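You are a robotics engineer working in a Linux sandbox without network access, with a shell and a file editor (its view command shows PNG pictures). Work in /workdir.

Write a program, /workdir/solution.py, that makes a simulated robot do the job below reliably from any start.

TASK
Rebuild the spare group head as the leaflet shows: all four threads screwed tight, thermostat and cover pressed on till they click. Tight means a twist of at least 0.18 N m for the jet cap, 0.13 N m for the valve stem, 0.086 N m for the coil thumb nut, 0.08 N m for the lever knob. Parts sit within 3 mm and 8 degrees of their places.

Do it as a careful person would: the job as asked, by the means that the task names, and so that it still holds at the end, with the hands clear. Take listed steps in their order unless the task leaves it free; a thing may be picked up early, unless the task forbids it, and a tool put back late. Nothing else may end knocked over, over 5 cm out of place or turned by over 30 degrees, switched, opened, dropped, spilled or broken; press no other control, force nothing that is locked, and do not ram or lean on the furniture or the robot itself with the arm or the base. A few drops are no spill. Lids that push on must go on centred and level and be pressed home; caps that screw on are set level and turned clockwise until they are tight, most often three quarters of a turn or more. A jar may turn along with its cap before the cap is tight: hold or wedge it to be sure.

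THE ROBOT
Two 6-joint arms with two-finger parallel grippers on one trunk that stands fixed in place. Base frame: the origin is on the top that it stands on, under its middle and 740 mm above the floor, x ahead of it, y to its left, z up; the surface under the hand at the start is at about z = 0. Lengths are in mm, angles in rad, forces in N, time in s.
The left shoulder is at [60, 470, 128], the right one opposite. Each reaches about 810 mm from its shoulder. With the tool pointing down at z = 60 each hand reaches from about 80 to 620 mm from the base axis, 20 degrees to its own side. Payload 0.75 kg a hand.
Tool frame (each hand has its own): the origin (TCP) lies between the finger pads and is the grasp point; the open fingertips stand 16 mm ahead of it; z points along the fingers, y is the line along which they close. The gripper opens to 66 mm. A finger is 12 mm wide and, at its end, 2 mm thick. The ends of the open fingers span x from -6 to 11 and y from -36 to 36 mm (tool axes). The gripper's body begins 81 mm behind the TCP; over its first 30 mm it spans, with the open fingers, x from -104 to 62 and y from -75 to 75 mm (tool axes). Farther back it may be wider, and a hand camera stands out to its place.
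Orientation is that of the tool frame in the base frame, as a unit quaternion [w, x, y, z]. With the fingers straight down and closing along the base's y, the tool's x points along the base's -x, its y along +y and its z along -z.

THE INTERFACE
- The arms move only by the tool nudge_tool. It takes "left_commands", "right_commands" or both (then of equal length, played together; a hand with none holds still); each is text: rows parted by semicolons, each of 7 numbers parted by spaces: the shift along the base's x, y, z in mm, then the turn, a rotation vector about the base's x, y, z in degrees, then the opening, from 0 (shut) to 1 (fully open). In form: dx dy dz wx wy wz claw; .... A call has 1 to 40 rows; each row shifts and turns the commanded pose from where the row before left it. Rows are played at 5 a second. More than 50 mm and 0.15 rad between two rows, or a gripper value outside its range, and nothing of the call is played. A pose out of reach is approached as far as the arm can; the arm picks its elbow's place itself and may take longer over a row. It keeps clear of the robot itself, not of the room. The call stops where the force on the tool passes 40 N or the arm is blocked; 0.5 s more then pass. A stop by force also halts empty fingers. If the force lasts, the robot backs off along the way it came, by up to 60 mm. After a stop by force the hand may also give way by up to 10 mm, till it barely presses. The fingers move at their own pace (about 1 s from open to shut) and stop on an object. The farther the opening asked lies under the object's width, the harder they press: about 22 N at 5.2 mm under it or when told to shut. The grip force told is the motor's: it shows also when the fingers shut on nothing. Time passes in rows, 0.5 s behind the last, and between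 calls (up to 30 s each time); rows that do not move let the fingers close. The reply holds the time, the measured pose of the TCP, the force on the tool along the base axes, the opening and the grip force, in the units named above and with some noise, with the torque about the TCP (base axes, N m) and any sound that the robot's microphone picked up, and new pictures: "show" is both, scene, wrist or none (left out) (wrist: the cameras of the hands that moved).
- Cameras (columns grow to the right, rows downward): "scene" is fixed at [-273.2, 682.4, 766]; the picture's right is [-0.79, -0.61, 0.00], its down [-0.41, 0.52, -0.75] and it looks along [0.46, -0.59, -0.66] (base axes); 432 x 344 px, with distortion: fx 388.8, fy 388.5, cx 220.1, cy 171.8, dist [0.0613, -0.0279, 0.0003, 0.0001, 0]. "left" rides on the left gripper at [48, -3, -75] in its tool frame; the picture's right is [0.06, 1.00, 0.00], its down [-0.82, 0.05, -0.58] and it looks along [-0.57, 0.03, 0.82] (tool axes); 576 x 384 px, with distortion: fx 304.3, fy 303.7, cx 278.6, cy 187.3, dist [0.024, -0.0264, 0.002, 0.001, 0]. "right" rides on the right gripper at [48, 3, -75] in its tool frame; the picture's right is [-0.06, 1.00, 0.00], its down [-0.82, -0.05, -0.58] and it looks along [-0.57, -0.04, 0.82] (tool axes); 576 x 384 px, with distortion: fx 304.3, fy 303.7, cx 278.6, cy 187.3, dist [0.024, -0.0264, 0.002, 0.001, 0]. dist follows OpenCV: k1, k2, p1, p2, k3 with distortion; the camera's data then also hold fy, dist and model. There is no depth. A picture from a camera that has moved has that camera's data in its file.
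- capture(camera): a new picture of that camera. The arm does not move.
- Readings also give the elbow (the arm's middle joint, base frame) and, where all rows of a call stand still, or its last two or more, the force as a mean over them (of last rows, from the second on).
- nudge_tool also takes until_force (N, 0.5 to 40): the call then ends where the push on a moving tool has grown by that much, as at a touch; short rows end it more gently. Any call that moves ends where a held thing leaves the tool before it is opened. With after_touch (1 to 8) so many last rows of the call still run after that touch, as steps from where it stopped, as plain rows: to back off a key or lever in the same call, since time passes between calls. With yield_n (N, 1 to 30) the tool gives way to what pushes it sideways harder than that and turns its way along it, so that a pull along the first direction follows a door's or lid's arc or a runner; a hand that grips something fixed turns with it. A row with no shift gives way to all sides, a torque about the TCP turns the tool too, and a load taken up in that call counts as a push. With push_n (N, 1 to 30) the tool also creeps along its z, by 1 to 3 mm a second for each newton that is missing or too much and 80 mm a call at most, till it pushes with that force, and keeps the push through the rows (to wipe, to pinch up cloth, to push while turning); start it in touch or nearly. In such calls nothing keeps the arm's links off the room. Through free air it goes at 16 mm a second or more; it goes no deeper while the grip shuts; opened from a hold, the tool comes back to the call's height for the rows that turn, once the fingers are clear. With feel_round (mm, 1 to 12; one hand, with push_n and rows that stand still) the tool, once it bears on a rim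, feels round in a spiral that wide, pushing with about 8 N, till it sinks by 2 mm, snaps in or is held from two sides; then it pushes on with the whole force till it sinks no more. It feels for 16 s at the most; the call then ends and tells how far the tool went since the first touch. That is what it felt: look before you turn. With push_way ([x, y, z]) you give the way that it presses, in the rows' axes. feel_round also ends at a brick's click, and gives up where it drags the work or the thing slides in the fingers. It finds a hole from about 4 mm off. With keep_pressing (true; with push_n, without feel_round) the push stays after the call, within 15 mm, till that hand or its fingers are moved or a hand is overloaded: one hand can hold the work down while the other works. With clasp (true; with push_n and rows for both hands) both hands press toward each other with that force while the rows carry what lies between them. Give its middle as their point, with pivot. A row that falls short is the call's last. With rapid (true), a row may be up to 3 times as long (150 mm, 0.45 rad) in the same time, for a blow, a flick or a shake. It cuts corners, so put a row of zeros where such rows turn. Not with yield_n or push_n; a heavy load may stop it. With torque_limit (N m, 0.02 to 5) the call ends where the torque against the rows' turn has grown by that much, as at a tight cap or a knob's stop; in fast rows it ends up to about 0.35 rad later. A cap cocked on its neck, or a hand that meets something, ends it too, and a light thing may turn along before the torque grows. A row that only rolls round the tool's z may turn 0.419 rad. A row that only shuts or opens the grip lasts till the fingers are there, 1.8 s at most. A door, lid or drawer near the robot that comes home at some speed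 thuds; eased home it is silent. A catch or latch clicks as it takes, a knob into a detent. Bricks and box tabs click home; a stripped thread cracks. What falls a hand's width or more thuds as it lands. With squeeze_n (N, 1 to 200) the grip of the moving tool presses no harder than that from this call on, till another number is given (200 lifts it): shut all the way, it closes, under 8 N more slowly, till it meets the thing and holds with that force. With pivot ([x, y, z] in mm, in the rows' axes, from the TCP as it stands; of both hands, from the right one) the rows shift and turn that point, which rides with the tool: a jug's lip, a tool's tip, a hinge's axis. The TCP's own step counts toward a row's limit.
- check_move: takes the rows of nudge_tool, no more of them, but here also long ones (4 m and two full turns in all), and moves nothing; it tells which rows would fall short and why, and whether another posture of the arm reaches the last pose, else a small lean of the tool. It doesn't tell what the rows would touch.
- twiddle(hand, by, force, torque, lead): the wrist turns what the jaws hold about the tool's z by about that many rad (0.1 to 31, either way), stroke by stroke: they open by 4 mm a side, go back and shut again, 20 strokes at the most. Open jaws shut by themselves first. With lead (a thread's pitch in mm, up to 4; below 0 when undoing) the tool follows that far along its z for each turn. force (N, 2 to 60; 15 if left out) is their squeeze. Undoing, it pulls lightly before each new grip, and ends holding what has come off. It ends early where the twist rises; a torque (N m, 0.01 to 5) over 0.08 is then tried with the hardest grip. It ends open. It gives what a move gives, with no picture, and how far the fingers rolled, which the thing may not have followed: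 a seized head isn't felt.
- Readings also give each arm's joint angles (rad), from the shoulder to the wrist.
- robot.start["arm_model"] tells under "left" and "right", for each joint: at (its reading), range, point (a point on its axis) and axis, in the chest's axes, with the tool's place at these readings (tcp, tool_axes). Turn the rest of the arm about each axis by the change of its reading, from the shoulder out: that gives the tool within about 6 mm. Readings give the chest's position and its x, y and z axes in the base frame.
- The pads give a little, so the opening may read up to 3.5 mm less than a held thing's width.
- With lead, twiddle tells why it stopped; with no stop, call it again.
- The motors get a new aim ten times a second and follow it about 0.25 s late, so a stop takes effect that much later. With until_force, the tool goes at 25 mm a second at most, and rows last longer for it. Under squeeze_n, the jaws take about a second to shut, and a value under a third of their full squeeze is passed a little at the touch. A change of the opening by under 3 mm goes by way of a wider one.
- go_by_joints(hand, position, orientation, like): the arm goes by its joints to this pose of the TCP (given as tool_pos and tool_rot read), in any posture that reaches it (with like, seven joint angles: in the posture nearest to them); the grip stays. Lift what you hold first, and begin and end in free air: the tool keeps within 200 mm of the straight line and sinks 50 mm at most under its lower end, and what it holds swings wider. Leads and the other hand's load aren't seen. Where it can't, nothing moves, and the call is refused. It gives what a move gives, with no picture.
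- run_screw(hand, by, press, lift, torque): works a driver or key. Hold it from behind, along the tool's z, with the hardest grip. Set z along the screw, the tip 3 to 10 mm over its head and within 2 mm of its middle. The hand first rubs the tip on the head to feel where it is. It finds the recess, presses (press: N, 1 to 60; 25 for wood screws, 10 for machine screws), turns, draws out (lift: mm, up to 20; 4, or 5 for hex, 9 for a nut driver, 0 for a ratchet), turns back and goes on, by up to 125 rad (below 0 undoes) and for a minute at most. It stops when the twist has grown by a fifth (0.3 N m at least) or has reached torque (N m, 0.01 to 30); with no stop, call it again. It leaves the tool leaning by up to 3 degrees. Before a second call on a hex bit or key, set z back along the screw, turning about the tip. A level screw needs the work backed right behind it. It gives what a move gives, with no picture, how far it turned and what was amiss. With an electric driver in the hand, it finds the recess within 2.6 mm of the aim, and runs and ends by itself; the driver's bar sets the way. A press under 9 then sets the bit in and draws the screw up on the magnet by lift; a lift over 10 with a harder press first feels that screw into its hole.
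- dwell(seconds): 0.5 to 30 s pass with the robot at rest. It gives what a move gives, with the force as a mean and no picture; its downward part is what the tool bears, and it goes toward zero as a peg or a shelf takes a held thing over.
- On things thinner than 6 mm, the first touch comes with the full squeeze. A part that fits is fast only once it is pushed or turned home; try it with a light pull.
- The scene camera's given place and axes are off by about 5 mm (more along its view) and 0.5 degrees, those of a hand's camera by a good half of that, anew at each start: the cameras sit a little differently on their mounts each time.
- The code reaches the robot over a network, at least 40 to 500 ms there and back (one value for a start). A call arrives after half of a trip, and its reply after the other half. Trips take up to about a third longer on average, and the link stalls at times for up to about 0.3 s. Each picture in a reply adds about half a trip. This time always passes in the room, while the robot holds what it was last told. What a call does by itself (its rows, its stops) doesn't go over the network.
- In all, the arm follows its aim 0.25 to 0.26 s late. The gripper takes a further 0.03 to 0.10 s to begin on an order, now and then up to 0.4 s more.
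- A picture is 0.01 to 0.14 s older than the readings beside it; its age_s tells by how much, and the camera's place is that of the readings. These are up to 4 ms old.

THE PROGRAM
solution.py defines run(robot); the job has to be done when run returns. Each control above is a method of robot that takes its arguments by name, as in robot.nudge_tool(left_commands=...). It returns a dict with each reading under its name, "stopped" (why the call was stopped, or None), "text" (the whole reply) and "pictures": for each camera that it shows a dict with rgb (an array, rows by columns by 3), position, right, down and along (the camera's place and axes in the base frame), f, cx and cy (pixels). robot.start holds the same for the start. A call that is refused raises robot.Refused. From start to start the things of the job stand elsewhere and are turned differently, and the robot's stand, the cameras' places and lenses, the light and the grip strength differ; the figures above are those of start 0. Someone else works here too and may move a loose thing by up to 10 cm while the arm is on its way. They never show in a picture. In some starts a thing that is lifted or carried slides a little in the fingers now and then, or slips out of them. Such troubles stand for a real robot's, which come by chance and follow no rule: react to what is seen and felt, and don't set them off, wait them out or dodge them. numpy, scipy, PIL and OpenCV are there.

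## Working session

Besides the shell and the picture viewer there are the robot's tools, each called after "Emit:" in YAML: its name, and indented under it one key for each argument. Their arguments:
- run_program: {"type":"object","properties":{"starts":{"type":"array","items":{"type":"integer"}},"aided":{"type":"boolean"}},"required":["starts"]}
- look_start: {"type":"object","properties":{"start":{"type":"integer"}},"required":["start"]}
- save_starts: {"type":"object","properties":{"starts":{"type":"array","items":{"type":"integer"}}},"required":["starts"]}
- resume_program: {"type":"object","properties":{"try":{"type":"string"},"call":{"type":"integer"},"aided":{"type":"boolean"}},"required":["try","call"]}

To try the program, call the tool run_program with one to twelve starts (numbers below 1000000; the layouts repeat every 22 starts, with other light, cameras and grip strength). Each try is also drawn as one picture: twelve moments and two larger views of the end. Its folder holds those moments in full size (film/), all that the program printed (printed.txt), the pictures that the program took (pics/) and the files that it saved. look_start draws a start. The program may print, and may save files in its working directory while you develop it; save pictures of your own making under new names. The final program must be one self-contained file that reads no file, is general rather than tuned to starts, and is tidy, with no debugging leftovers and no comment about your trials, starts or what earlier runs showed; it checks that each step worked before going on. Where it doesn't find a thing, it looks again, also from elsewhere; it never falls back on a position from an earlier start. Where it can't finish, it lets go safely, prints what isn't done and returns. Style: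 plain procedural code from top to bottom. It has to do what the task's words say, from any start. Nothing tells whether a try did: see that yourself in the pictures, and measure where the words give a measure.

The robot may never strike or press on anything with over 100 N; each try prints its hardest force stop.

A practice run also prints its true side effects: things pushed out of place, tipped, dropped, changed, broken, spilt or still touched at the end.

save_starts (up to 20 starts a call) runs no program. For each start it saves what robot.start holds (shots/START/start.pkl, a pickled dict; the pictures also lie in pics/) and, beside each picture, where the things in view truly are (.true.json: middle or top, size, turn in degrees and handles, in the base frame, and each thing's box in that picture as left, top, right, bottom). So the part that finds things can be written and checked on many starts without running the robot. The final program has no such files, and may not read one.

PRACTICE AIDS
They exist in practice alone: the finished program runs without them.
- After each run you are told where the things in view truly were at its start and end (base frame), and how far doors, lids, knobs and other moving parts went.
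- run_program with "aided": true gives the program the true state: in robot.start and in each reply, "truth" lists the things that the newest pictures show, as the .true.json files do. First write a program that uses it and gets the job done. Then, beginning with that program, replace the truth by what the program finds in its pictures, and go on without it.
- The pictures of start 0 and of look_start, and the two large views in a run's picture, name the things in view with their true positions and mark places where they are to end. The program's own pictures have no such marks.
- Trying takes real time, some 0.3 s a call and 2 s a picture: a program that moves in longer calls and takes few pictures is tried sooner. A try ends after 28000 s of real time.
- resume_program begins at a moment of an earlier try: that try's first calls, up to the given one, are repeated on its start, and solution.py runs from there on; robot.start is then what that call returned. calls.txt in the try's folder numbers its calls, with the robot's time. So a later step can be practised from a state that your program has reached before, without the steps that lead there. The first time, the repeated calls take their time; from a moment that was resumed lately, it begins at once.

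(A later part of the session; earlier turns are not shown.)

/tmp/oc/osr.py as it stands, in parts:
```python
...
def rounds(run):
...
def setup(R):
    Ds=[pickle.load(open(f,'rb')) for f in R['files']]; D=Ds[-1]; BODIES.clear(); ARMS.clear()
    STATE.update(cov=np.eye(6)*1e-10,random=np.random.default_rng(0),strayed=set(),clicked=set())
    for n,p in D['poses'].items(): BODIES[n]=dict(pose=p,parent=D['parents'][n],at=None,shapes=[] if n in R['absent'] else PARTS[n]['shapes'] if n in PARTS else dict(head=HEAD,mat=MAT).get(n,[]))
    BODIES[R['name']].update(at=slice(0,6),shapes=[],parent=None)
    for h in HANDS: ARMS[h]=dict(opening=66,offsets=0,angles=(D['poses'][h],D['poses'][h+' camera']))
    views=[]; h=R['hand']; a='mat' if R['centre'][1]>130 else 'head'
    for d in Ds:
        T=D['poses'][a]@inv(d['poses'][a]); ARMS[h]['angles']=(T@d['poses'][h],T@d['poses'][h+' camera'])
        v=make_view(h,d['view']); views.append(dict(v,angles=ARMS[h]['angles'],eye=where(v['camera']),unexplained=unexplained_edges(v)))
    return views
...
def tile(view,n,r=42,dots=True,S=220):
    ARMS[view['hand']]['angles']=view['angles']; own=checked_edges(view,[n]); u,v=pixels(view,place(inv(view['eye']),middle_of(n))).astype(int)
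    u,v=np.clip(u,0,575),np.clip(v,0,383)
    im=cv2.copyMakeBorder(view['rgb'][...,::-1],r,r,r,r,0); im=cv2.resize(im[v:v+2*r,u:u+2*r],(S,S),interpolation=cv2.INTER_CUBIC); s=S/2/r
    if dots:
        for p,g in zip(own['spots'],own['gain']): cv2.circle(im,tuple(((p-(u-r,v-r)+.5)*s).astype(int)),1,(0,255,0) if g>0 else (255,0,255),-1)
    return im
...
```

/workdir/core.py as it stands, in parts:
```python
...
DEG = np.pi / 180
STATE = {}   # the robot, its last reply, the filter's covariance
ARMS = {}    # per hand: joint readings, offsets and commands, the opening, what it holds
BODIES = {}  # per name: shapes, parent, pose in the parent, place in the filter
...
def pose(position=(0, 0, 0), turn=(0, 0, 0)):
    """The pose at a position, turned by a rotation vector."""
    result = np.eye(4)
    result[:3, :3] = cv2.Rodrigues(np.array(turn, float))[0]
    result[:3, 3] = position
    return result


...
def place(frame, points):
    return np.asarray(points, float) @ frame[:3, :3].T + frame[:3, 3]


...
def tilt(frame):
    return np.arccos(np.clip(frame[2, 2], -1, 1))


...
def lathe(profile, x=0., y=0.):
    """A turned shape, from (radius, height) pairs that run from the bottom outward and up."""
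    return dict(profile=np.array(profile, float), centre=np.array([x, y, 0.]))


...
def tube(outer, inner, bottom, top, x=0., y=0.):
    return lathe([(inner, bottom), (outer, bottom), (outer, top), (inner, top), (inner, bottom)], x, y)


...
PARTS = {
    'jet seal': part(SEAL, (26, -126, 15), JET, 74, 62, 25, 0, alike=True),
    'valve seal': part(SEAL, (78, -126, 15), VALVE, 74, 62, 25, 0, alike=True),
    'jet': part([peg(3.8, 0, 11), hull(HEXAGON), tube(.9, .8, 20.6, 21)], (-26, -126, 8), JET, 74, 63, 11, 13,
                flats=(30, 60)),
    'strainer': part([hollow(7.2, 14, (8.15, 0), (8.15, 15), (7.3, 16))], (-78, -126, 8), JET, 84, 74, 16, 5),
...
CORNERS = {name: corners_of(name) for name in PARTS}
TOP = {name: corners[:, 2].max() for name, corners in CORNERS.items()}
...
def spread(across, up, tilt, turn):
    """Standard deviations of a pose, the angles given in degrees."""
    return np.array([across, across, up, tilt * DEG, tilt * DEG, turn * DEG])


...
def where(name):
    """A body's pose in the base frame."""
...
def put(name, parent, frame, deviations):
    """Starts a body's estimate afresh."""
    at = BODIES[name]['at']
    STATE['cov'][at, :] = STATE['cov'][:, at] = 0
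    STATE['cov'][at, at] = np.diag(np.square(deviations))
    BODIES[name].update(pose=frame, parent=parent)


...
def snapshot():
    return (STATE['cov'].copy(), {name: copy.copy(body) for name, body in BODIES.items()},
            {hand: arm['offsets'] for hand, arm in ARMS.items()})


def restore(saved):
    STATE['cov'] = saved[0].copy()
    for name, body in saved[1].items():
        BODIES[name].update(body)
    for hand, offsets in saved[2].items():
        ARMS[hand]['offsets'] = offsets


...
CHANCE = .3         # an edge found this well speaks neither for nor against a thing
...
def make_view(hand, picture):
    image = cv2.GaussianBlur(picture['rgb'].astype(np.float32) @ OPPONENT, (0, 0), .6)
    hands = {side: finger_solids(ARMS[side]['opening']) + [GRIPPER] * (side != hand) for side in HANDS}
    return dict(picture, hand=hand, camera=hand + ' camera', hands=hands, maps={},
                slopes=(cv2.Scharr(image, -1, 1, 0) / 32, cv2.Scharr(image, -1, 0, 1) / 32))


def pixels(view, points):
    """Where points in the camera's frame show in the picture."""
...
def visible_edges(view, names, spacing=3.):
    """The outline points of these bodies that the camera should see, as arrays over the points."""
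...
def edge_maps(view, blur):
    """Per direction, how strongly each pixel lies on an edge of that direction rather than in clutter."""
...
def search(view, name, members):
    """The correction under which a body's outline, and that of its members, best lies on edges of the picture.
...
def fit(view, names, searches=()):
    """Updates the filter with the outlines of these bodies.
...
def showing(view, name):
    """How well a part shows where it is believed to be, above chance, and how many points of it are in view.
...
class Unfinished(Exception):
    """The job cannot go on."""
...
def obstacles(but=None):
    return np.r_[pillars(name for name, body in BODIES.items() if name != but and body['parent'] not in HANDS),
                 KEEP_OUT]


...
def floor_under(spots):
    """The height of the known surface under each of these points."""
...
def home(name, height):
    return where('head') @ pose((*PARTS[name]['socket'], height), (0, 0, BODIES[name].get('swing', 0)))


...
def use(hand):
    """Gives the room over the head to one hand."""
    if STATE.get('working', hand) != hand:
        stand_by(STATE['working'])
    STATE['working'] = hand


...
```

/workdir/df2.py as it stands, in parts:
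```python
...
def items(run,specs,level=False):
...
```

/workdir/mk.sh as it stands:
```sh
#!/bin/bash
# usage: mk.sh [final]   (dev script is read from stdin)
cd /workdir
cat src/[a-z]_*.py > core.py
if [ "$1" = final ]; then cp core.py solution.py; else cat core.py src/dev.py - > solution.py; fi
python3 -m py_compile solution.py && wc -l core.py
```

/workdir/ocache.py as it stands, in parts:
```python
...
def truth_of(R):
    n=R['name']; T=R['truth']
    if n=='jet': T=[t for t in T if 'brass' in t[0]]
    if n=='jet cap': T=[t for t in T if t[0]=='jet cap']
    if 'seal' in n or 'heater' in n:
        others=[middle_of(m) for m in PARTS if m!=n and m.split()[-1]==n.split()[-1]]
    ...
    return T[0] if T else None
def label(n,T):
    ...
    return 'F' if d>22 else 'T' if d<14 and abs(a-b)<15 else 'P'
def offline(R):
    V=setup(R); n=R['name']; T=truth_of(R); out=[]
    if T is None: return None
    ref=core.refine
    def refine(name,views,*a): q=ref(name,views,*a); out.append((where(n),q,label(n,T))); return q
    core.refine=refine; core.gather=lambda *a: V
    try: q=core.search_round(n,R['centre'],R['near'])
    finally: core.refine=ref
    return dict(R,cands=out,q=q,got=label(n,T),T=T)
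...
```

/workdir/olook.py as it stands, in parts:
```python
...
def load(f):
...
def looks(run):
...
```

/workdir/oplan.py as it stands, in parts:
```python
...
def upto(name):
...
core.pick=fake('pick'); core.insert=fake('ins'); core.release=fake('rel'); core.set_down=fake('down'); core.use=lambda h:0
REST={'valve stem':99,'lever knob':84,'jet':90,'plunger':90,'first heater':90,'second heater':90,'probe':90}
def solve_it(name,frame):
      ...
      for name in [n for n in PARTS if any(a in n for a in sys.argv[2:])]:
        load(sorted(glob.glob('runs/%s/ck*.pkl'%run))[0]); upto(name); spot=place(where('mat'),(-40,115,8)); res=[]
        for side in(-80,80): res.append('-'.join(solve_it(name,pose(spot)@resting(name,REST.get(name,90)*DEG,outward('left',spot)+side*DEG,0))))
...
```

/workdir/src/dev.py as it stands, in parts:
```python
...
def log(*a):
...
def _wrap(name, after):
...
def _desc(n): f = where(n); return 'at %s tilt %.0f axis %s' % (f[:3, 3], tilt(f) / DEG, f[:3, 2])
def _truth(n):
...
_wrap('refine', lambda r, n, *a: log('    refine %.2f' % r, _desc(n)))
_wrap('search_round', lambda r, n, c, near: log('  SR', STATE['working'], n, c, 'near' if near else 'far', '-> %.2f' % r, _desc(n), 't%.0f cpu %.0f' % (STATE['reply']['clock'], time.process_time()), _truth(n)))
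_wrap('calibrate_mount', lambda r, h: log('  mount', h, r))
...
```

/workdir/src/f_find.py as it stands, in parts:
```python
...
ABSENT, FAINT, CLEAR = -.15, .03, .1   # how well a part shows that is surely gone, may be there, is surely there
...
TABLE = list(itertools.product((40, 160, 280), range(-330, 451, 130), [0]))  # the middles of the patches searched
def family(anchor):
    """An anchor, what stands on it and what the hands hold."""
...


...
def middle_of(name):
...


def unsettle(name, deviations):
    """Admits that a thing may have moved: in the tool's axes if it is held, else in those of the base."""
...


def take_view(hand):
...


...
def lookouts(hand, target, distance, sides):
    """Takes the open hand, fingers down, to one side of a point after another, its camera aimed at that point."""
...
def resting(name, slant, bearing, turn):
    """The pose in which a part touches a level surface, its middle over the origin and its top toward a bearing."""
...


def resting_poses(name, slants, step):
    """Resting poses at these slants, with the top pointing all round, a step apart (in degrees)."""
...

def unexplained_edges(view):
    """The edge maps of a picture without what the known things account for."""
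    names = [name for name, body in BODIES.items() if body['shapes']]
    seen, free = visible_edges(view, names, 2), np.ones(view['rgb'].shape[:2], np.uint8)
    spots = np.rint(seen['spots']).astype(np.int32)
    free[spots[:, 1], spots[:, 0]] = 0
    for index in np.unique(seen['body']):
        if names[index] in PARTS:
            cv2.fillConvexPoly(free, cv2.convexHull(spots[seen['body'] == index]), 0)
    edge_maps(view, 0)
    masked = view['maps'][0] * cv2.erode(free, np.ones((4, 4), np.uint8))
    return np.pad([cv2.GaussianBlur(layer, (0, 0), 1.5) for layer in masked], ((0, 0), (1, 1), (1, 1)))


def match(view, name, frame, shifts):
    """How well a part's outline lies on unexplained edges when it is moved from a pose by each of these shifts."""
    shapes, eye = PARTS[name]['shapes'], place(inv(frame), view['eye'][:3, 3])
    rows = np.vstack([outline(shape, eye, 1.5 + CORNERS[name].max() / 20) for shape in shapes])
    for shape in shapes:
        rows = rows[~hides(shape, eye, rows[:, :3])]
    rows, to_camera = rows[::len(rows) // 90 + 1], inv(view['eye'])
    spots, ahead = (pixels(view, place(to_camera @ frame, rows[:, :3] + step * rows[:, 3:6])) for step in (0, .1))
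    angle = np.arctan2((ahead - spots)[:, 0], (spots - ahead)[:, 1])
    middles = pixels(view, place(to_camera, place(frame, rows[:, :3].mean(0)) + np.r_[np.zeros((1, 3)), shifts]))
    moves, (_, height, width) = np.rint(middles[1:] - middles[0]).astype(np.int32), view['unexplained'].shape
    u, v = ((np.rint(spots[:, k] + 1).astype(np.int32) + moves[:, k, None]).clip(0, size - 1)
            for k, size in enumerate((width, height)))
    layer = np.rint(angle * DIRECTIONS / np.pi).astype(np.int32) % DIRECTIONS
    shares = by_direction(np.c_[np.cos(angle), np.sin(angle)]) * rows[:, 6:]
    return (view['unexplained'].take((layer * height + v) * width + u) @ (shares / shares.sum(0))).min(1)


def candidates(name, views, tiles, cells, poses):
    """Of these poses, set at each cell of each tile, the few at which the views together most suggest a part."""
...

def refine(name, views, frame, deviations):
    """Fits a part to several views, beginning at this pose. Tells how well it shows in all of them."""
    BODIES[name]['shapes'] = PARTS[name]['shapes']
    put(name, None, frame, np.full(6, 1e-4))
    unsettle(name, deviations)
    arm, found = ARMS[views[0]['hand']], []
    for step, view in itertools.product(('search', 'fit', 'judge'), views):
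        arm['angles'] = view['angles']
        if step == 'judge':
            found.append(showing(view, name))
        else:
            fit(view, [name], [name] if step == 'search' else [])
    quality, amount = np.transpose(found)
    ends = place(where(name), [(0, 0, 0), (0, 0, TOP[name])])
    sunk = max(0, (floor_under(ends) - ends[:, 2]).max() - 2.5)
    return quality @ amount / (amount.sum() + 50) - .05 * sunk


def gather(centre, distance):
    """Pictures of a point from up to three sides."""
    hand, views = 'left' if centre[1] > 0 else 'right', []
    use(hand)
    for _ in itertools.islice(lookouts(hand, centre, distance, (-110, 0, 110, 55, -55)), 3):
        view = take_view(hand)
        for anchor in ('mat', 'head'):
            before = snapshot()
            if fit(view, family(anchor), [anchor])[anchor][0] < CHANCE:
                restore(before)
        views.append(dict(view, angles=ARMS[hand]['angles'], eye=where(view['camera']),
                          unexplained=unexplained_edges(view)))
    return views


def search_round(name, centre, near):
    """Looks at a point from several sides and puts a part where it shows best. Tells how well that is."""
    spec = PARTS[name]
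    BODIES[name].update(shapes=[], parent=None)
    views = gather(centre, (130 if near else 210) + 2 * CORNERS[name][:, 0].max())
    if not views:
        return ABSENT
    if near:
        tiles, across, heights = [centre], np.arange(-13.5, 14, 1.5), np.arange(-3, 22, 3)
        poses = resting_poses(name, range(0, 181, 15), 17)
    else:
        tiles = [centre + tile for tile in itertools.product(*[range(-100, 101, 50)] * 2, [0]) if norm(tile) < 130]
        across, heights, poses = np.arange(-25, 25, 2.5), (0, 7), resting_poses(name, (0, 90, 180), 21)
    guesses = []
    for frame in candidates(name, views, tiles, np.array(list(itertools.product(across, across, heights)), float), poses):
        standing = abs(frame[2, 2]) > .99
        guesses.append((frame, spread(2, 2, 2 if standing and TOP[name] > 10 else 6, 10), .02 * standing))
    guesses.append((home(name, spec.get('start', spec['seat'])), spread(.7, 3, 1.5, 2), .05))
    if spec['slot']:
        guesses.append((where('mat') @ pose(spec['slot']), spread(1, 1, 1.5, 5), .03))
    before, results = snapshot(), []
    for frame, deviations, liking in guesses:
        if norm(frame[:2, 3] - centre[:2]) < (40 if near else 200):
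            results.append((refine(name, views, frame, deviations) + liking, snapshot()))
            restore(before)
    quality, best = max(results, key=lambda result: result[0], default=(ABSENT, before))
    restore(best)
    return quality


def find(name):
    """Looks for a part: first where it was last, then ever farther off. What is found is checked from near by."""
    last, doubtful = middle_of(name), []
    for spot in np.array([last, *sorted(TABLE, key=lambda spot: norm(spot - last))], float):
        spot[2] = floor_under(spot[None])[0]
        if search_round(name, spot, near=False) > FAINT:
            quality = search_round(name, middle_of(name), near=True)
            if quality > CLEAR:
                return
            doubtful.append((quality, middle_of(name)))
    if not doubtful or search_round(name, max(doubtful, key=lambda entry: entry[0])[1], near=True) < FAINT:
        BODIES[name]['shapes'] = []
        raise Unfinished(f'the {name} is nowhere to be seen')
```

```bash
cd /workdir && export OPENBLAS_NUM_THREADS=1; python3 - <<'E'
p='src/d_vision.py'; s=open(p).read()
s=s.replace("    return dict(picture, hand=hand, camera=hand + ' camera', hands=hands, maps={},","    return dict(picture, hand=hand, camera=hand + ' camera', hands=hands, image=image, maps={},")
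open(p,'w').write(s)
p='src/f_find.py'; s=open(p).read()
old=s[s.index("def unexplained_edges"):s.index("def match(")]
new='''def explain(view):
    """Adds to a view which of its pixels and edges the known things do not account for."""
    names = [name for name, body in BODIES.items() if body['shapes']]
    seen, free = visible_edges(view, names, 2), np.ones(view['rgb'].shape[:2], np.uint8)
    spots = np.rint(seen['spots']).astype(np.int32)
    free[spots[:, 1], spots[:, 0]] = 0
    for index in np.unique(seen['shape']):
        if np.ptp(seen['points'][seen['shape'] == index], axis=0).max() < 60:
            cv2.fillConvexPoly(free, cv2.convexHull(spots[seen['shape'] == index]), 0)
    free = cv2.erode(free, np.ones((4, 4), np.uint8))
    edge_maps(view, 0)
    edges = [cv2.GaussianBlur(layer * free, (0, 0), 1.5) for layer in view['maps'][0]]
    return dict(view, free=free, unexplained=np.pad(edges, ((0, 0), (1, 1), (1, 1))),
                angles=ARMS[view['hand']]['angles'], eye=where(view['camera']))


def standing_out(view, name):
    """How much more than by chance the colours within a part's outline differ from all that lies round it."""
    spots = pixels(view, place(inv(where(view['camera'])) @ where(name), CORNERS[name]))
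    mask = cv2.fillConvexPoly(0 * view['free'], cv2.convexHull(np.rint(spots).astype(np.int32)), 1)
    near, far = (cv2.dilate(mask, np.ones((size, size), np.uint8)) for size in (7, 17))
    inside, around = (np.flatnonzero(area)[::area.sum() // 200 + 1] for area in (mask > 0, far > near))
    if min(len(inside), len(around)) < 20:
        return 0.
    colours = view['image'].reshape(-1, 3)
    gap = np.quantile(cdist(colours[inside], colours[around], 'sqeuclidean'), .04, axis=1)
    return np.mean(view['free'].flat[inside] * (gap / (gap + 36) - .45))


'''
s=s.replace(old,new)
s=s.replace("""        views.append(dict(view, angles=ARMS[hand]['angles'], eye=where(view['camera']),
                          unexplained=unexplained_edges(view)))
""","""        views.append(explain(view))
""")
old=s[s.index("    arm, found = ARMS[views[0]['hand']], []"):s.index("def gather")]
new='''    for searches, view in itertools.product(([name], []), views):
        ARMS[view['hand']]['angles'] = view['angles']
        fit(view, [name], searches)
    before, found = snapshot(), []
    for view in views:
        ARMS[view['hand']]['angles'] = view['angles']
        unsettle(name, spread(.7, .7, .3, .3))  # the views do not agree exactly
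        fit(view, [name])
        found.append((*showing(view, name), standing_out(view, name)))
        restore(before)
    quality, amount, contrast = np.transpose(found)
    ends = place(where(name), [(0, 0, 0), (0, 0, TOP[name])])
    sunk = max(0, (floor_under(ends) - ends[:, 2]).max() - 2.5)
    return (quality + .3 * contrast) @ amount / (amount.sum() + 50) - .05 * sunk


'''
s=s.replace(old,new)
old=s[s.index("        standing = abs(frame[2, 2])"):s.index("def find(")]
new='''        standing = abs(frame[2, 2]) > .99
        guesses.append((frame, spread(2, 2, 2 if standing and TOP[name] > 10 else 6, 10), 1 + .25 * (frame[2, 2] > .99)))
    guesses.append((home(name, spec.get('start', spec['seat'])), spread(.7, 3, 1.5, 2), 1.4))
    if spec['slot']:
        guesses.append((where('mat') @ pose(spec['slot']), spread(1, 1, 1.5, 5), 1.3))
    before, results = snapshot(), []
    for frame, deviations, liking in guesses:
        if norm(frame[:2, 3] - centre[:2]) < (40 if near else 200):
            results.append((refine(name, views, frame, deviations) * liking, snapshot()))
            restore(before)
    quality, best = max(results, key=lambda result: result[0], default=(ABSENT, before))
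    restore(best)
    return quality


'''
s=s.replace(old,new)
open(p,'w').write(s)
s=open('osr.py').read()
s=s.replace("views.append(dict(v,angles=ARMS[h]['angles'],eye=where(v['camera']),unexplained=unexplained_edges(v)))","views.append(explain(v))")
open('osr.py','w').write(s)
E
./mk.sh final; cat > osp.py <<'E'
import ocache; from ocache import *
import core
rows=[]
if sys.argv[1]=='groove':
    side=[(4.95,0)]+[p for z in(2.1,5,7.9,10.8) for p in((4.95,z-.7),(4.2,z),(4.95,z+.7))]+[(4.95,12.9)]
    PARTS['spring']['shapes']=[lathe([(4,0),*side,(4,12.9),(4,0)])]
if sys.argv[1]=='rings': PARTS['spring']['shapes']=[tube(4.95,3.6,z,z+1.5) for z in np.linspace(0,11.4,5)]
for run,k in(('023_start55',11),('023_start49',2)):
  Rs=[r for r in rounds(run) if r['name']=='spring']
  R=[r for r in Rs if r['near']][k]; i=Rs.index(R)
  for R in([r for r in Rs if not r['near']][0],Rs[i-1],R):
    r=offline(R); print(run,R['near'],R['centre'],'q %.2f'%r['q'],r['got'],middle_of('spring'),where('spring')[:3,2],r['T'][1:],[(round(c[1],2),c[2]) for c in r['cands']])
    f=where('spring')
  V=setup(R); BODIES['spring'].update(shapes=PARTS['spring']['shapes'],pose=f); rows.append(np.hstack([tile(v,'spring',30,1) for v in V]))
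cv2.imwrite('v/%s.png'%sys.argv[1],np.vstack(rows))
E
(python3 osp.py tube > /tmp/a.txt & python3 osp.py rings > /tmp/b.txt; wait); python3 osp.py groove > /tmp/c.txt; cat /tmp/a.txt /tmp/b.txt /tmp/c.txt | sed 's/np.float64//g; s/023_start//' | cut -c1-220; python3 -c "
import cv2,numpy as np
cv2.imwrite('v/a.png',np.vstack([np.hstack([cv2.imread('v/tube.png'),cv2.imread('v/rings.png')]),np.hstack([cv2.imread('v/groove.png')]*2)])[:660])"
```

```text
1655 core.py
55 False [135.48 110.23   8.  ] q -0.09 F [ 66.48 232.6   12.98] [-0.01 -0.01  1.  ] ([108.0, 210.0, 13.0], 90) [((-0.16), 'F'), ((-0.12), 'F'), ((-0.16), 'F'), ((-0.15), 'F'), ((-0.1), 'F'), ((-0.1), 'F'), ((-0.23), 'F'
55 False [160. 190.   8.] q 0.14 T [106.45 206.91  12.76] [-0.93 -0.37  0.08] ([108.0, 210.0, 13.0], 90) [((0.12), 'T'), ((0.14), 'T'), ((0.07), 'T'), ((0.02), 'T'), ((-0.11), 'F'), ((-0.11), 'F'), ((0.0), 'F'), ((-0.19)
55 True [106.2  207.3   12.28] q 0.05 T [107.74 205.57   8.79] [-0.91 -0.39  0.12] ([108.0, 210.0, 13.0], 90) [((0.01), 'T'), ((0.01), 'T'), ((0.01), 'P'), ((0.05), 'T'), ((-0.01), 'T'), ((0.03), 'T')]
49 False [150.12  73.22   8.  ] q -0.01 F [ 57.6  248.55  14.47] [-0. -0.  1.] ([109.0, 160.0, 7.0], 0) [((-0.14), 'F'), ((-0.12), 'F'), ((-0.14), 'P'), ((-0.12), 'P'), ((-0.16), 'F'), ((-0.08), 'F'), ((-0.01), 'F'), ((-
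49 False [40. 60.  0.] q 0.23 T [101.73 161.72   6.72] [-0.02  0.01  1.  ] ([109.0, 160.0, 7.0], 0) [((0.18), 'T'), ((-0.21), 'F'), ((-0.21), 'F'), ((-0.11), 'F'), ((-0.11), 'F'), ((0.07), 'P'), ((-0.02), 'F'), ((0.0), '
49 True [101.62 161.75   6.68] q 0.19 T [102.38 161.59   6.36] [-0.07  0.14  0.99] ([109.0, 160.0, 7.0], 0) [((0.15), 'T'), ((0.19), 'T'), ((0.05), 'P'), ((0.08), 'P'), ((0.05), 'P'), ((0.03), 'P')]
55 False [135.48 110.23   8.  ] q 0.05 F [86.21 79.73 12.66] [-0.99  0.16 -0.05] ([108.0, 210.0, 13.0], 90) [((0.03), 'F'), ((-0.1), 'F'), ((-0.04), 'F'), ((0.05), 'F'), ((-0.02), 'F'), ((-0.07), 'F'), ((-0.01), 'F'), ((
55 False [160. 190.   8.] q 0.12 T [107.27 207.23  11.38] [-0.9  -0.44 -0.05] ([108.0, 210.0, 13.0], 90) [((-0.19), 'F'), ((-0.19), 'F'), ((-0.19), 'F'), ((-0.15), 'F'), ((0.12), 'T'), ((-0.26), 'F'), ((-0.16), 'F'), ((-
55 True [106.2  207.3   12.28] q 0.10 T [107.74 207.7   10.63] [-0.92 -0.38  0.07] ([108.0, 210.0, 13.0], 90) [((0.08), 'T'), ((-0.05), 'P'), ((0.1), 'T'), ((0.07), 'T'), ((-0.06), 'P'), ((-0.06), 'P')]
49 False [150.12  73.22   8.  ] q -0.01 F [102.39  43.73  17.09] [-0.98  0.2   0.04] ([109.0, 160.0, 7.0], 0) [((-0.01), 'F'), ((-0.09), 'F'), ((-1.87), 'F'), ((-0.14), 'F'), ((-0.1), 'F'), ((-1.82), 'F'), ((-0.07), 'F')
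49 False [40. 60.  0.] q 0.00 F [ 57.29 248.72  14.25] [-0. -0.  1.] ([109.0, 160.0, 7.0], 0) [((-0.26), 'F'), ((-0.14), 'F'), ((-0.28), 'F'), ((-0.18), 'F'), ((-0.25), 'F'), ((-0.28), 'F'), ((-0.1), 'F'), ((0.0), 'F')]
49 True [101.62 161.75   6.68] q 0.11 T [101.31 162.39   7.16] [-0.07  0.11  0.99] ([109.0, 160.0, 7.0], 0) [((0.11), 'P'), ((0.09), 'T'), ((0.11), 'T'), ((0.01), 'P'), ((0.07), 'P'), ((0.08), 'P')]
55 False [135.48 110.23   8.  ] q 0.00 F [ 70.02 218.83   7.14] [ 0.46  0.89 -0.07] ([108.0, 210.0, 13.0], 90) [((-0.05), 'F'), ((-0.04), 'F'), ((0.0), 'F'), ((-0.01), 'F'), ((-0.04), 'F'), ((-0.15), 'F'), ((-0.03), 'F')
55 False [160. 190.   8.] q 0.13 T [106.21 207.04  12.61] [ 0.93  0.37 -0.07] ([108.0, 210.0, 13.0], 90) [((0.13), 'T'), ((0.12), 'T'), ((0.0), 'F'), ((-0.06), 'F'), ((-0.22), 'F'), ((-0.23), 'F'), ((-0.04), 'F'), ((-0.2
55 True [106.2  207.3   12.28] q 0.08 T [106.84 207.53  10.62] [-0.94 -0.33 -0.01] ([108.0, 210.0, 13.0], 90) [((0.06), 'T'), ((0.08), 'T'), ((-0.01), 'P'), ((-0.01), 'P'), ((0.02), 'T'), ((0.05), 'P')]
49 False [150.12  73.22   8.  ] q 0.00 F [169.42  37.76  82.09] [-0.   -0.02  1.  ] ([109.0, 160.0, 7.0], 0) [((-0.03), 'F'), ((-0.04), 'F'), ((-0.11), 'F'), ((-0.1), 'F'), ((-2.17), 'F'), ((-0.03), 'F'), ((0.0), 'F'), (
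49 False [40. 60.  0.] q 0.22 T [101.79 161.74   6.24] [-0.02  0.01  1.  ] ([109.0, 160.0, 7.0], 0) [((-0.06), 'F'), ((-0.14), 'F'), ((-0.25), 'F'), ((0.17), 'T'), ((-0.05), 'F'), ((-0.14), 'F'), ((-0.07), 'F'), ((0.0), 
49 True [101.62 161.75   6.68] q 0.14 T [102.12 162.1    7.29] [-0.06  0.12  0.99] ([109.0, 160.0, 7.0], 0) [((0.14), 'T'), ((0.13), 'T'), ((0.07), 'P'), ((0.12), 'T'), ((0.07), 'P'), ((0.07), 'P')]
```

View /workdir/v/a.png

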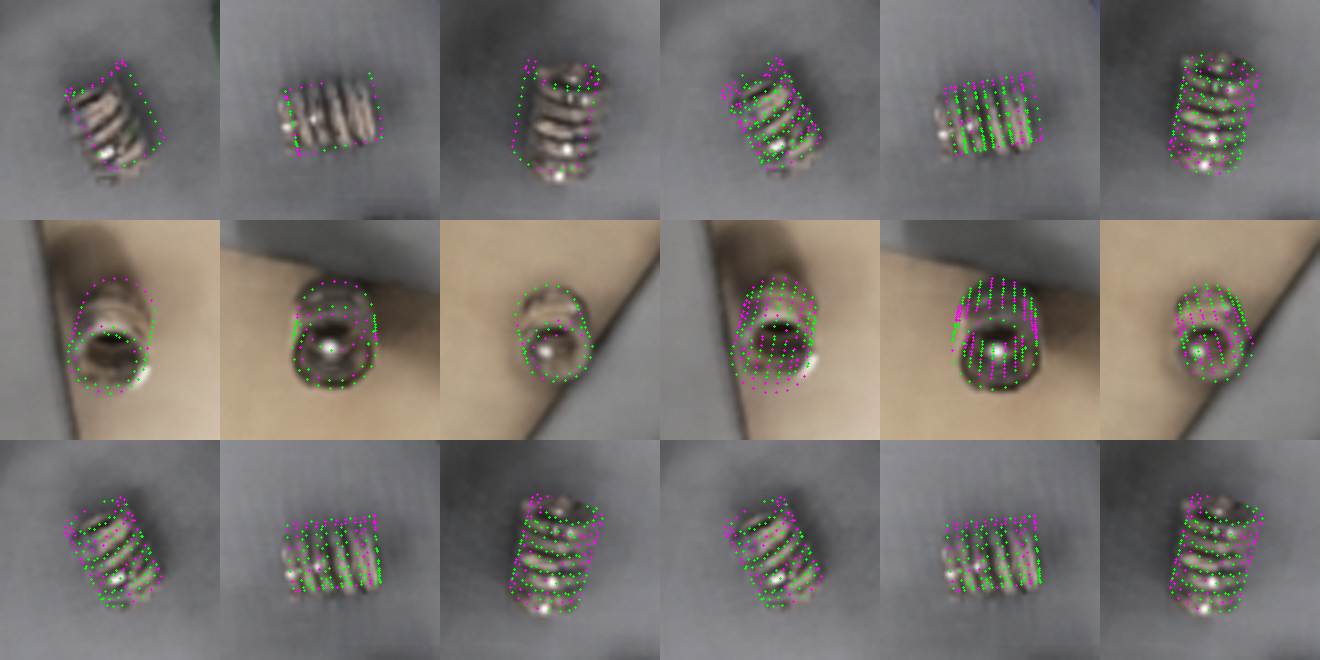

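```bash
cd /workdir && export OPENBLAS_NUM_THREADS=1; cat > t7.py <<'E'
from olook import *
import collections
side=lambda L:[(4.95,0)]+[p for z in np.linspace(2.1,L-2.1,4) for p in((4.95,z-.7),(4.2,z),(4.95,z+.7))]+[(4.95,L)]
M=dict(tube=PARTS['spring']['shapes'],groove=[lathe([(4,0),*side(12.9),(4,12.9),(4,0)])],long=[lathe([(4,0),*side(13.6),(4,13.6),(4,0)])])
R=collections.defaultdict(list)
for d,step,k,f in looks('022'):
    if step[1]!='spring' or k>1: continue
    res=[]
    for m,sh in M.items():
        D,view=load(f); BODIES['spring']['shapes']=sh; p=where('spring'); free('spring',p,spread(.4,.4,1,0)); fit(view,['spring'],['spring']); res+=[showing(view,'spring')[0],*(where('spring')[:3,3]-p[:3,3])]
    R[step[0],k].append(res)
for k,r in R.items():
    r=np.array(r); print(k,len(r),*['%s q %.2f min %.2f dz %.2f dxy %.2f |'%(m,r[:,4*i].mean(),r[:,4*i].min(),r[:,4*i+3].mean(),norm(r[:,4*i+1:4*i+3],axis=1).mean()) for i,m in enumerate(M)])
E
python3 t7.py
```

```text
('pick', 0) 11 tube q 0.18 min 0.06 dz 0.11 dxy 0.38 | groove q 0.16 min 0.06 dz 0.11 dxy 0.38 | long q 0.17 min 0.07 dz 0.06 dxy 0.32 |
('insert', 0) 11 tube q 0.16 min 0.08 dz 0.05 dxy 0.23 | groove q 0.09 min 0.01 dz 0.07 dxy 0.11 | long q 0.08 min 0.02 dz -0.03 dxy 0.11 |
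('insert', 1) 11 tube q 0.16 min 0.04 dz 0.04 dxy 0.18 | groove q 0.08 min -0.01 dz 0.05 dxy 0.11 | long q 0.08 min -0.03 dz -0.04 dxy 0.12 |
('release', 0) 11 tube q 0.16 min 0.09 dz 0.05 dxy 0.16 | groove q 0.17 min 0.12 dz -0.00 dxy 0.13 | long q 0.17 min 0.12 dz -0.03 dxy 0.16 |
```

```bash
cd /workdir && export OPENBLAS_NUM_THREADS=1; python3 - <<'E'
p='src/f_find.py'; s=open(p).read()
s=s.replace("np.arange(-3, 22, 3)","np.arange(0, 22, 3)")
old=s[s.index("        standing = abs(frame[2, 2])"):s.index("    guesses.append((home(")]
new='''        corners = place(frame, CORNERS[name])
        propped = corners[:, 2].min() > floor_under(corners).min() + 1
        standing = abs(frame[2, 2]) > .99 and TOP[name] > 10
        deviations = spread(2, 2 if propped else .3 + .04 * TOP[name], 2 if standing else 6, 10)
        guesses.append((frame, deviations, 1 + .25 * (frame[2, 2] > .99) + .15 * (not propped)))
'''
s=s.replace(old,new).replace("spread(.7, 3, 1.5, 2), 1.4))","spread(.7, 3, 1.5, 2), 1.5))").replace("spread(1, 1, 1.5, 5), 1.3))","spread(1, 1, 1.5, 5), 1.4))")
open(p,'w').write(s)
E
./mk.sh final; (python3 osp.py tube > /tmp/a.txt & python3 osp.py groove > /tmp/b.txt; wait);  cat /tmp/a.txt /tmp/b.txt | sed 's/np.float64//g; s/023_start//' | cut -c1-200
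```

```text
1658 core.py
55 False [135.48 110.23   8.  ] q -0.10 F [ 66.48 232.6   12.98] [-0.01 -0.01  1.  ] ([108.0, 210.0, 13.0], 90) [((-0.16), 'F'), ((-0.12), 'F'), ((-0.16), 'F'), ((-0.15), 'F'), ((-0.11), 'F'), ((-0.1)
55 False [160. 190.   8.] q 0.16 T [106.43 206.91  12.69] [-0.93 -0.36  0.08] ([108.0, 210.0, 13.0], 90) [((0.12), 'T'), ((0.14), 'T'), ((0.09), 'P'), ((0.09), 'T'), ((-0.11), 'F'), ((-0.11), 'F'), ((
55 True [106.2  207.3   12.28] q 0.03 T [108.35 205.59  10.07] [-0.93 -0.35  0.09] ([108.0, 210.0, 13.0], 90) [((0.03), 'T'), ((0.01), 'T'), ((0.01), 'T'), ((0.02), 'T'), ((-0.01), 'T'), ((-0.02), 'T'
49 False [150.12  73.22   8.  ] q 0.00 F [170.02  37.95  80.64] [-0.   -0.01  1.  ] ([109.0, 160.0, 7.0], 0) [((-0.14), 'F'), ((-0.16), 'F'), ((-0.12), 'P'), ((-0.12), 'P'), ((-0.16), 'F'), ((-0.08), 
49 False [40. 60.  0.] q 0.27 T [101.81 161.77   6.64] [-0.01  0.01  1.  ] ([109.0, 160.0, 7.0], 0) [((0.19), 'T'), ((-0.21), 'F'), ((-0.21), 'F'), ((-0.11), 'F'), ((-0.11), 'F'), ((0.05), 'P'), ((-0.
49 True [101.62 161.75   6.68] q 0.25 T [102.19 162.21   6.41] [-0.01  0.04  1.  ] ([109.0, 160.0, 7.0], 0) [((0.18), 'T'), ((0.08), 'P'), ((0.17), 'T'), ((0.05), 'P'), ((0.01), 'P'), ((0.05), 'P')]
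55 False [135.48 110.23   8.  ] q -0.01 F [89.41 80.91 15.33] [-0.99  0.15 -0.03] ([108.0, 210.0, 13.0], 90) [((-0.05), 'F'), ((-0.04), 'F'), ((-0.06), 'F'), ((-0.01), 'F'), ((-0.06), 'F'), ((-0.15), 
55 False [160. 190.   8.] q 0.14 T [106.23 206.99  12.78] [ 0.93  0.37 -0.06] ([108.0, 210.0, 13.0], 90) [((0.12), 'T'), ((0.1), 'T'), ((0.0), 'F'), ((-0.06), 'F'), ((-0.21), 'F'), ((-0.25), 'F'), ((-
55 True [106.2  207.3   12.28] q 0.07 T [107.17 207.63  11.17] [-0.95 -0.32  0.05] ([108.0, 210.0, 13.0], 90) [((0.06), 'T'), ((0.05), 'T'), ((0.05), 'P'), ((-0.21), 'P'), ((-0.18), 'P'), ((-0.24), 'F
49 False [150.12  73.22   8.  ] q 0.00 F [169.42  37.76  82.09] [-0.   -0.02  1.  ] ([109.0, 160.0, 7.0], 0) [((-0.03), 'F'), ((-0.04), 'F'), ((-0.11), 'F'), ((-0.1), 'F'), ((-2.17), 'F'), ((-0.03), '
49 False [40. 60.  0.] q 0.25 T [101.79 161.74   6.27] [-0.01  0.01  1.  ] ([109.0, 160.0, 7.0], 0) [((-0.13), 'F'), ((-0.12), 'F'), ((-0.25), 'F'), ((0.18), 'T'), ((-0.11), 'F'), ((-0.21), 'F'), ((-0
49 True [101.62 161.75   6.68] q 0.19 T [101.49 162.71   8.51] [0.01 0.04 1.  ] ([109.0, 160.0, 7.0], 0) [((0.16), 'T'), ((0.08), 'P'), ((0.09), 'T'), ((-0.02), 'P'), ((0.03), 'P'), ((-0.03), 'P')]
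```

```bash
cd /workdir && export OPENBLAS_NUM_THREADS=1; python3 - <<'E'
p='src/f_find.py'; s=open(p).read()
old=s[s.index("def refine("):]
new='''def refine(name, views, frame, deviations):
    """Fits a part to several views, beginning at this pose. Tells how well it shows in all of them."""
    BODIES[name]['shapes'] = PARTS[name]['shapes']
    put(name, None, frame, np.full(6, 1e-4))
    unsettle(name, deviations)
    now = {hand: arm['angles'] for hand, arm in ARMS.items()}
    for searches, view in itertools.product(([name], []), views):
        ARMS[view['hand']]['angles'] = view['angles']
        fit(view, [name], searches)
    before, found = snapshot(), []
    for view in views:
        ARMS[view['hand']]['angles'] = view['angles']
        unsettle(name, spread(.7, .7, .3, .3))  # the views do not agree exactly
        fit(view, [name])
        found.append((*showing(view, name), standing_out(view, name)))
        restore(before)
    for hand, angles in now.items():
        ARMS[hand]['angles'] = angles
    quality, amount, contrast = np.transpose(found)
    ends = place(where(name), [(0, 0, 0), (0, 0, TOP[name])])
    sunk = max(0, (floor_under(ends) - ends[:, 2]).max() - 2.5)
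    return (quality + .3 * contrast) @ amount / (amount.sum() + 50) - .05 * sunk


def choose(name, views, frames, centre, reach):
    """Puts a part where it shows best: at one of these poses, or at home or in its slot if that is within reach.
    Likely ways to rest are favoured. Tells how well it shows."""
    spec, guesses = PARTS[name], []
    for frame in frames:
        corners = place(frame, CORNERS[name])
        propped = corners[:, 2].min() > floor_under(corners).min() + 1
        standing = abs(frame[2, 2]) > .99 and TOP[name] > 10
        deviations = spread(2, 2 if propped else .3 + .04 * TOP[name], 2 if standing else 6, 10)
        guesses.append((frame, deviations, 1 + .25 * (frame[2, 2] > .99) + .15 * (not propped)))
    usual = [(home(name, spec.get('start', spec['seat'])), spread(.7, 3, 1.5, 2), 1.5)]
    if spec['slot']:
        usual.append((where('mat') @ pose(spec['slot']), spread(1, 1, 1.5, 5), 1.4))
    before, results = snapshot(), []
    for frame, deviations, liking in guesses + [guess for guess in usual if norm(guess[0][:2, 3] - centre[:2]) < reach]:
        quality = refine(name, views, frame, deviations)
        results.append((quality * liking, quality, snapshot()))
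        restore(before)
    _, quality, best = max(results, key=lambda result: result[0])
    restore(best)
    return quality


def gather(name, centre, distance):
    """Pictures of a point from up to three sides, in which a missing part is to be looked for."""
    hand, views = 'left' if centre[1] > 0 else 'right', []
    use(hand)
    BODIES[name].update(shapes=[], parent=None)
    distance += 2 * CORNERS[name][:, 0].max()
    for _ in itertools.islice(lookouts(hand, centre, distance, (-110, 0, 110, 55, -55)), 3):
        view = take_view(hand)
        for anchor in ('mat', 'head'):
            before = snapshot()
            if fit(view, family(anchor), [anchor])[anchor][0] < CHANCE:
                restore(before)
        views.append(explain(view))
    return views


def grid(across, heights):
    return np.array(list(itertools.product(across, across, heights)), float)


def examine(name, spot):
    """Looks for a part round a spot, and then from near by at what seems to be it. Tells how well it shows."""
    centre = np.r_[spot[:2], floor_under(spot[None])]
    far = gather(name, centre, 210)
    if not far:
        return ABSENT
    tiles = [centre + tile for tile in grid(range(-100, 101, 50), [0]) if norm(tile) < 130]
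    frames = candidates(name, far, tiles, grid(np.arange(-25, 25, 2.5), (0, 7)), resting_poses(name, (0, 90, 180), 21))
    quality = choose(name, far, frames, centre, 200)
    if quality < FAINT:
        return quality
    first, centre = where(name), middle_of(name)
    near = gather(name, centre, 130)
    frames = candidates(name, near or far, [centre], grid(np.arange(-13.5, 14, 1.5), range(0, 22, 3)),
                        resting_poses(name, range(0, 181, 15), 17))
    return choose(name, far + near, [first, *frames], centre, 40)


def find(name):
    """Looks for a part: first where it was last, then ever farther off, and at last again where it showed best."""
    last, tried = middle_of(name), []
    for spot in np.array([last, *sorted(TABLE, key=lambda spot: norm(spot - last))], float):
        tried.append((examine(name, spot), middle_of(name)))
        if tried[-1][0] > CLEAR:
            return
    if examine(name, max(tried, key=lambda entry: entry[0])[1]) < FAINT:
        BODIES[name]['shapes'] = []
        raise Unfinished(f'the {name} is nowhere to be seen')


'''
open(p,'w').write(s.replace(old,new))
p='src/dev.py'; s=open(p).read()
import re
a=s.index("_wrap('search_round'"); b=s.index('\n',a)
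s=s[:a]+"_wrap('choose', lambda r, n, v, f, c, reach: log('  SR', STATE['working'], n, c, 'near' if reach < 100 else 'far', '-> %.2f' % r, _desc(n), 't%.0f cpu %.0f' % (STATE['reply']['clock'], time.process_time()), _truth(n)))"+s[b:]
open(p,'w').write(s)
s=open('ocache.py').read()
old=s[s.index("def offline"):]
new='''def offline(F,N):
    """a logged far round and the near round after it"""
    V=setup(dict(N or F,files=F['files']+(N['files'] if N else []))); n=F['name']; T=truth_of(N or F); k=len(F['files']); log=[]
    if T is None: return None
    feed=[V[:k],V[k:]]
    def gather(name,centre,d):
        BODIES[name].update(shapes=[],parent=None); v=feed.pop(0)
        return v if d>200 or N and norm(centre-N['centre'])<30 else []
    ch=core.choose
    def choose(*a): q=ch(*a); log.append('%.2f%s %s/%.0f'%(q,label(n,T),middle_of(n).round().astype(int).tolist(),tilt(where(n))/DEG)); return q
    core.gather=gather; core.choose=choose
    try: core.examine(n,F['centre'])
    finally: core.choose=ch
    return '%s %-13s T%s/%s d%3.0f old %.2f %s | '%(F['run'][-2:],n,[int(x) for x in T[1]],T[2],norm(F['centre'][:2]-T[1][:2]),F['q'],N and '%.2f'%N['q'])+' | '.join(log)
if __name__=='__main__':
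    i,m=map(int,sys.argv[1:3]); todo=[]
    for d in sorted(glob.glob('runs/%s*'%sys.argv[3])):
        Rs=rounds(d[5:]); seen=[]
        for F,N in zip(Rs,Rs[1:]+[None]):
            N=N if N and N['near'] and N['files'] else None
            if F['near'] or not F['files'] or not F['truth'] or (sys.argv[4:] and not any(a in F['name'] for a in sys.argv[4:])): continue
            if N or min(norm(F['centre'][:2]-t[1][:2]) for t in F['truth'])<110 and len(seen)%2:
                if not any(s['name']==F['name'] and norm(s['centre']-F['centre'])<15 for s in seen): todo.append((F,N))
            seen.append(F)
    print(len(todo))
    for F,N in todo[i::m]: print(str(offline(F,N)).replace(', ',','),flush=True)
'''
open('ocache.py','w').write(s.replace(old,new))
E
./mk.sh final; cp core.py osr.py ocache.py /tmp/oc/; cd /tmp/oc && (nohup python3 ocache.py 0 2 023 > /tmp/oc0.txt 2>&1 &) ; cd /tmp/oc && (nohup python3 ocache.py 1 2 023 > /tmp/oc1.txt 2>&1 &); sleep 200; cat /tmp/oc0.txt /tmp/oc1.txt
```

```text
1672 core.py
76
44 first heater  T[147,169,27]/0 d172 old 0.05 -0.19 | 0.00F [174,4,82]/0
44 first heater  T[147,169,27]/0 d109 old -0.07 None | -0.14F [-86,252,14]/99
44 first heater  T[147,169,27]/0 d152 old -0.10 None | -0.13F [174,218,37]/2
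44 thermostat    T[122,190,18]/0 d 46 old 0.35 0.28 | 0.42T [119,188,19]/0 | 0.43T [119,188,19]/0
45 valve stem    T[115,111,18]/81 d 40 old 0.29 0.32 | 0.38T [107,112,17]/82 | 0.47T [107,112,18]/81
45 coil          T[172,309,24]/0 d 28 old 0.46 0.37 | 0.56T [169,309,24]/0 | 0.53T [169,309,24]/0
76
44 first heater  T[147,169,27]/0 d 25 old 0.16 0.09 | 0.23T [143,166,26]/3 | 0.22T [143,166,26]/3
44 first heater  T[147,169,27]/0 d262 old 0.05 -0.14 | 0.00F [98,-152,14]/90
44 first heater  T[147,169,27]/0 d510 old -0.04 0.12 | 0.00F [112,-218,7]/90
44 probe         T[84,123,7]/90 d 49 old 0.16 0.19 | 0.26T [80,122,7]/93 | 0.31T [80,122,7]/92
45 valve stem    T[252,306,19]/100 d  4 old 0.27 0.34 | 0.28T [250,304,18]/101 | 0.31T [249,304,18]/100
45 coil          T[162,238,24]/0 d107 old 0.38 0.35 | 0.42T [157,239,24]/0 | 0.41T [157,239,24]/0
```

```bash
cd /workdir && export OPENBLAS_NUM_THREADS=1; cat > ocover.py <<'E'
from oplan import *
import collections
rng=np.random.default_rng(int(sys.argv[1])); runs=['023_start%d'%k for k in range(44,56)]
for name in list(PARTS)[int(sys.argv[1])::2]:
    if name in('valve seal','second heater') or sys.argv[3:] and not any(a in name for a in sys.argv[3:]): continue
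    res=collections.defaultdict(list); bad=[]
    for k in range(int(sys.argv[2])):
        load(sorted(glob.glob('runs/%s/ck*.pkl'%runs[k%12]))[0]); upto(name); a=middle_of(name); b=home(name,0)[:3,3]; things=obstacles(name)
        slant=[0,REST.get(name,90),REST.get(name,90),180][k%4]
        if TOP[name]<5 or name=='cover': slant=[0,20][k%2]
        if slant==180 and PARTS[name].get('alike'): slant=0
        while 1:
            p=a+(b-a)*rng.uniform(.2,1.1)+rng.normal(size=3)*35; p[2]=floor_under(p[None])[0]; f=pose(p)@resting(name,slant*DEG,rng.uniform(0,7),0); c=place(f,CORNERS[name]); c=np.r_[c,(c+c.mean(0))/2,[c.mean(0)]]
            if np.ptp(floor_under(c))==0 and not ((cdist(c[:,:2],things[:,:2])<things[:,2])&(c[:,2:]+.5<things[:,3])).any(): break
        r=solve_it(name,f); res[slant].append(r)
        if r[-1] in('X','LOOP'): bad.append((slant,place(inv(where('head')),p).round().astype(int).tolist(),'-'.join(r)))
    print('%-13s'%name,*['%d: %s'%(s,''.join('X' if x[-1]=='X' else 'L' if x[-1]=='LOOP' else str(len(x)) for x in r)) for s,r in res.items()],str(bad).replace(', ',','),flush=True)
E
sleep 560; wc -l /tmp/oc0.txt /tmp/oc1.txt
```

```text
  24 /tmp/oc0.txt
  23 /tmp/oc1.txt
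  47 total
```

```bash
cd /workdir && export OPENBLAS_NUM_THREADS=1; for i in $(seq 57); do pgrep -f ocache.py >/dev/null || break; sleep 10; done; cat /tmp/oc0.txt /tmp/oc1.txt | sort | python3 -c "
import sys,re
for l in sys.stdin:
    if '|' not in l: continue
    m=re.findall(r'(-?\d\.\d\d)([TFP]) ',l.split('|',1)[1]); q,c=float(m[-1][0]),m[-1][1]; d=int(re.search(r' d *(\d+)',l).group(1))
    if (c=='T' and q>.2) or (c=='F' and q<.03 and d>115): continue
    print(l.strip())
"; wc -l /tmp/oc?.txt
```

```text
44 first heater  T[147,169,27]/0 d109 old -0.07 None | -0.14F [-86,252,14]/99
45 coil          T[255,301,44]/108 d  4 old -0.05 None | -0.05F [344,236,19]/86
45 coil          T[255,301,44]/108 d114 old 0.05 -0.03 | 0.02F [341,225,26]/88
45 washer        T[172,205,15]/35 d107 old 0.08 0.29 | 0.00F [129,215,18]/90
49 spring        T[109,160,7]/0 d 59 old 0.03 0.03 | 0.15T [102,162,6]/3 | 0.16T [102,162,6]/3
49 spring        T[109,160,7]/0 d 96 old 0.03 0.03 | -0.00F [170,38,81]/1
49 spring        T[109,160,7]/0 d112 old 0.05 0.06 | 0.00F [170,37,80]/3
50 first heater  T[145,142,14]/55 d 83 old -0.02 None | -0.03F [73,41,16]/92
54 jet           T[252,308,13]/90 d 93 old 0.04 0.06 | 0.15T [250,309,12]/89 | 0.20T [249,310,14]/79
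54 strainer      T[58,312,16]/89 d 20 old 0.02 None | 0.08T [57,313,14]/96 | 0.08T [57,312,13]/100
54 strainer      T[58,312,16]/89 d 63 old -0.01 None | 0.04T [56,314,17]/101 | 0.05T [57,315,14]/79
54 strainer      T[58,312,16]/89 d102 old 0.06 0.02 | 0.12T [57,313,14]/85 | 0.07T [57,313,13]/83
55 spring        T[108,210,13]/90 d 56 old 0.05 -0.14 | 0.15T [106,207,13]/87 | 0.15T [106,207,13]/87
55 spring        T[108,210,13]/90 d 71 old 0.05 0.01 | 0.12T [107,206,12]/94 | 0.13T [107,204,10]/95
55 spring        T[108,210,13]/90 d103 old 0.05 -0.18 | -0.06F [65,233,13]/1
55 spring        T[108,210,13]/90 d228 old 0.06 -0.01 | 0.10F [332,127,13]/89 | 0.07F [334,127,8]/91
55 spring        T[108,210,13]/90 d567 old 0.00 0.04 | 0.06F [322,-366,5]/85 | 0.07F [319,-353,10]/80
  39 /tmp/oc0.txt
  39 /tmp/oc1.txt
  78 total
```

```bash
cd /workdir && export OPENBLAS_NUM_THREADS=1; (timeout 570 python3 ocover.py 0 16 > /tmp/a.txt 2>&1 & timeout 570 python3 ocover.py 1 16 > /tmp/b.txt 2>&1; wait); cat /tmp/a.txt /tmp/b.txt | cut -c1-330
```

```text
jet seal      0: 11111111 20: 11111111 []
jet           0: 1111 90: 22222222 180: 2222 []
jet cap       0: 1111 90: 22221221 180: 2222 []
spring        0: 11111111 90: 21222122 []
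first heater  0: 1111 90: 22121211 180: 2222 []
thermostat    0: 1111 90: LLLLLLLL 180: LLLL [(90,[-113,23,0],'ld105-ld90-ld90-ld90-LOOP'),(90,[9,-86,0],'ld90-ld90-ld90-ld90-LOOP'),(180,[-62,-36,8],'ld135-ld90-ld90-ld90-LOOP'),(90,[-85,-87,0],'ld90-ld90-ld90-ld90-LOOP'),(90,[-141,-11,8],'ld75-ld90-ld90-ld90-LOOP'),(180,[-94,-36,0],'ld135-ld90-ld90-ld90-LOOP'),(90,[2,16,62],'l
coil          0: 11111111 90: 12211121 []
thumb nut     0: 11111111 90: 12112111 []
lever knob    0: 1111 84: 12111111 180: 2L22 [(180,[151,-36,0],'rd135-rd105-rd105-rd105-LOOP')]
strainer      0: 1111 90: 12222112 180: 2222 []
plunger       0: 1111 90: 21221112 180: 2222 []
valve stem    0: 1111 99: 12121222 180: 2222 []
probe         0: 1111 90: 22222222 180: 2222 []
washer        0: 11111111 20: 11111111 []
jacket        0: 11111111 90: 11111111 []
cover         0: 11111111 20: 11111111 []
```

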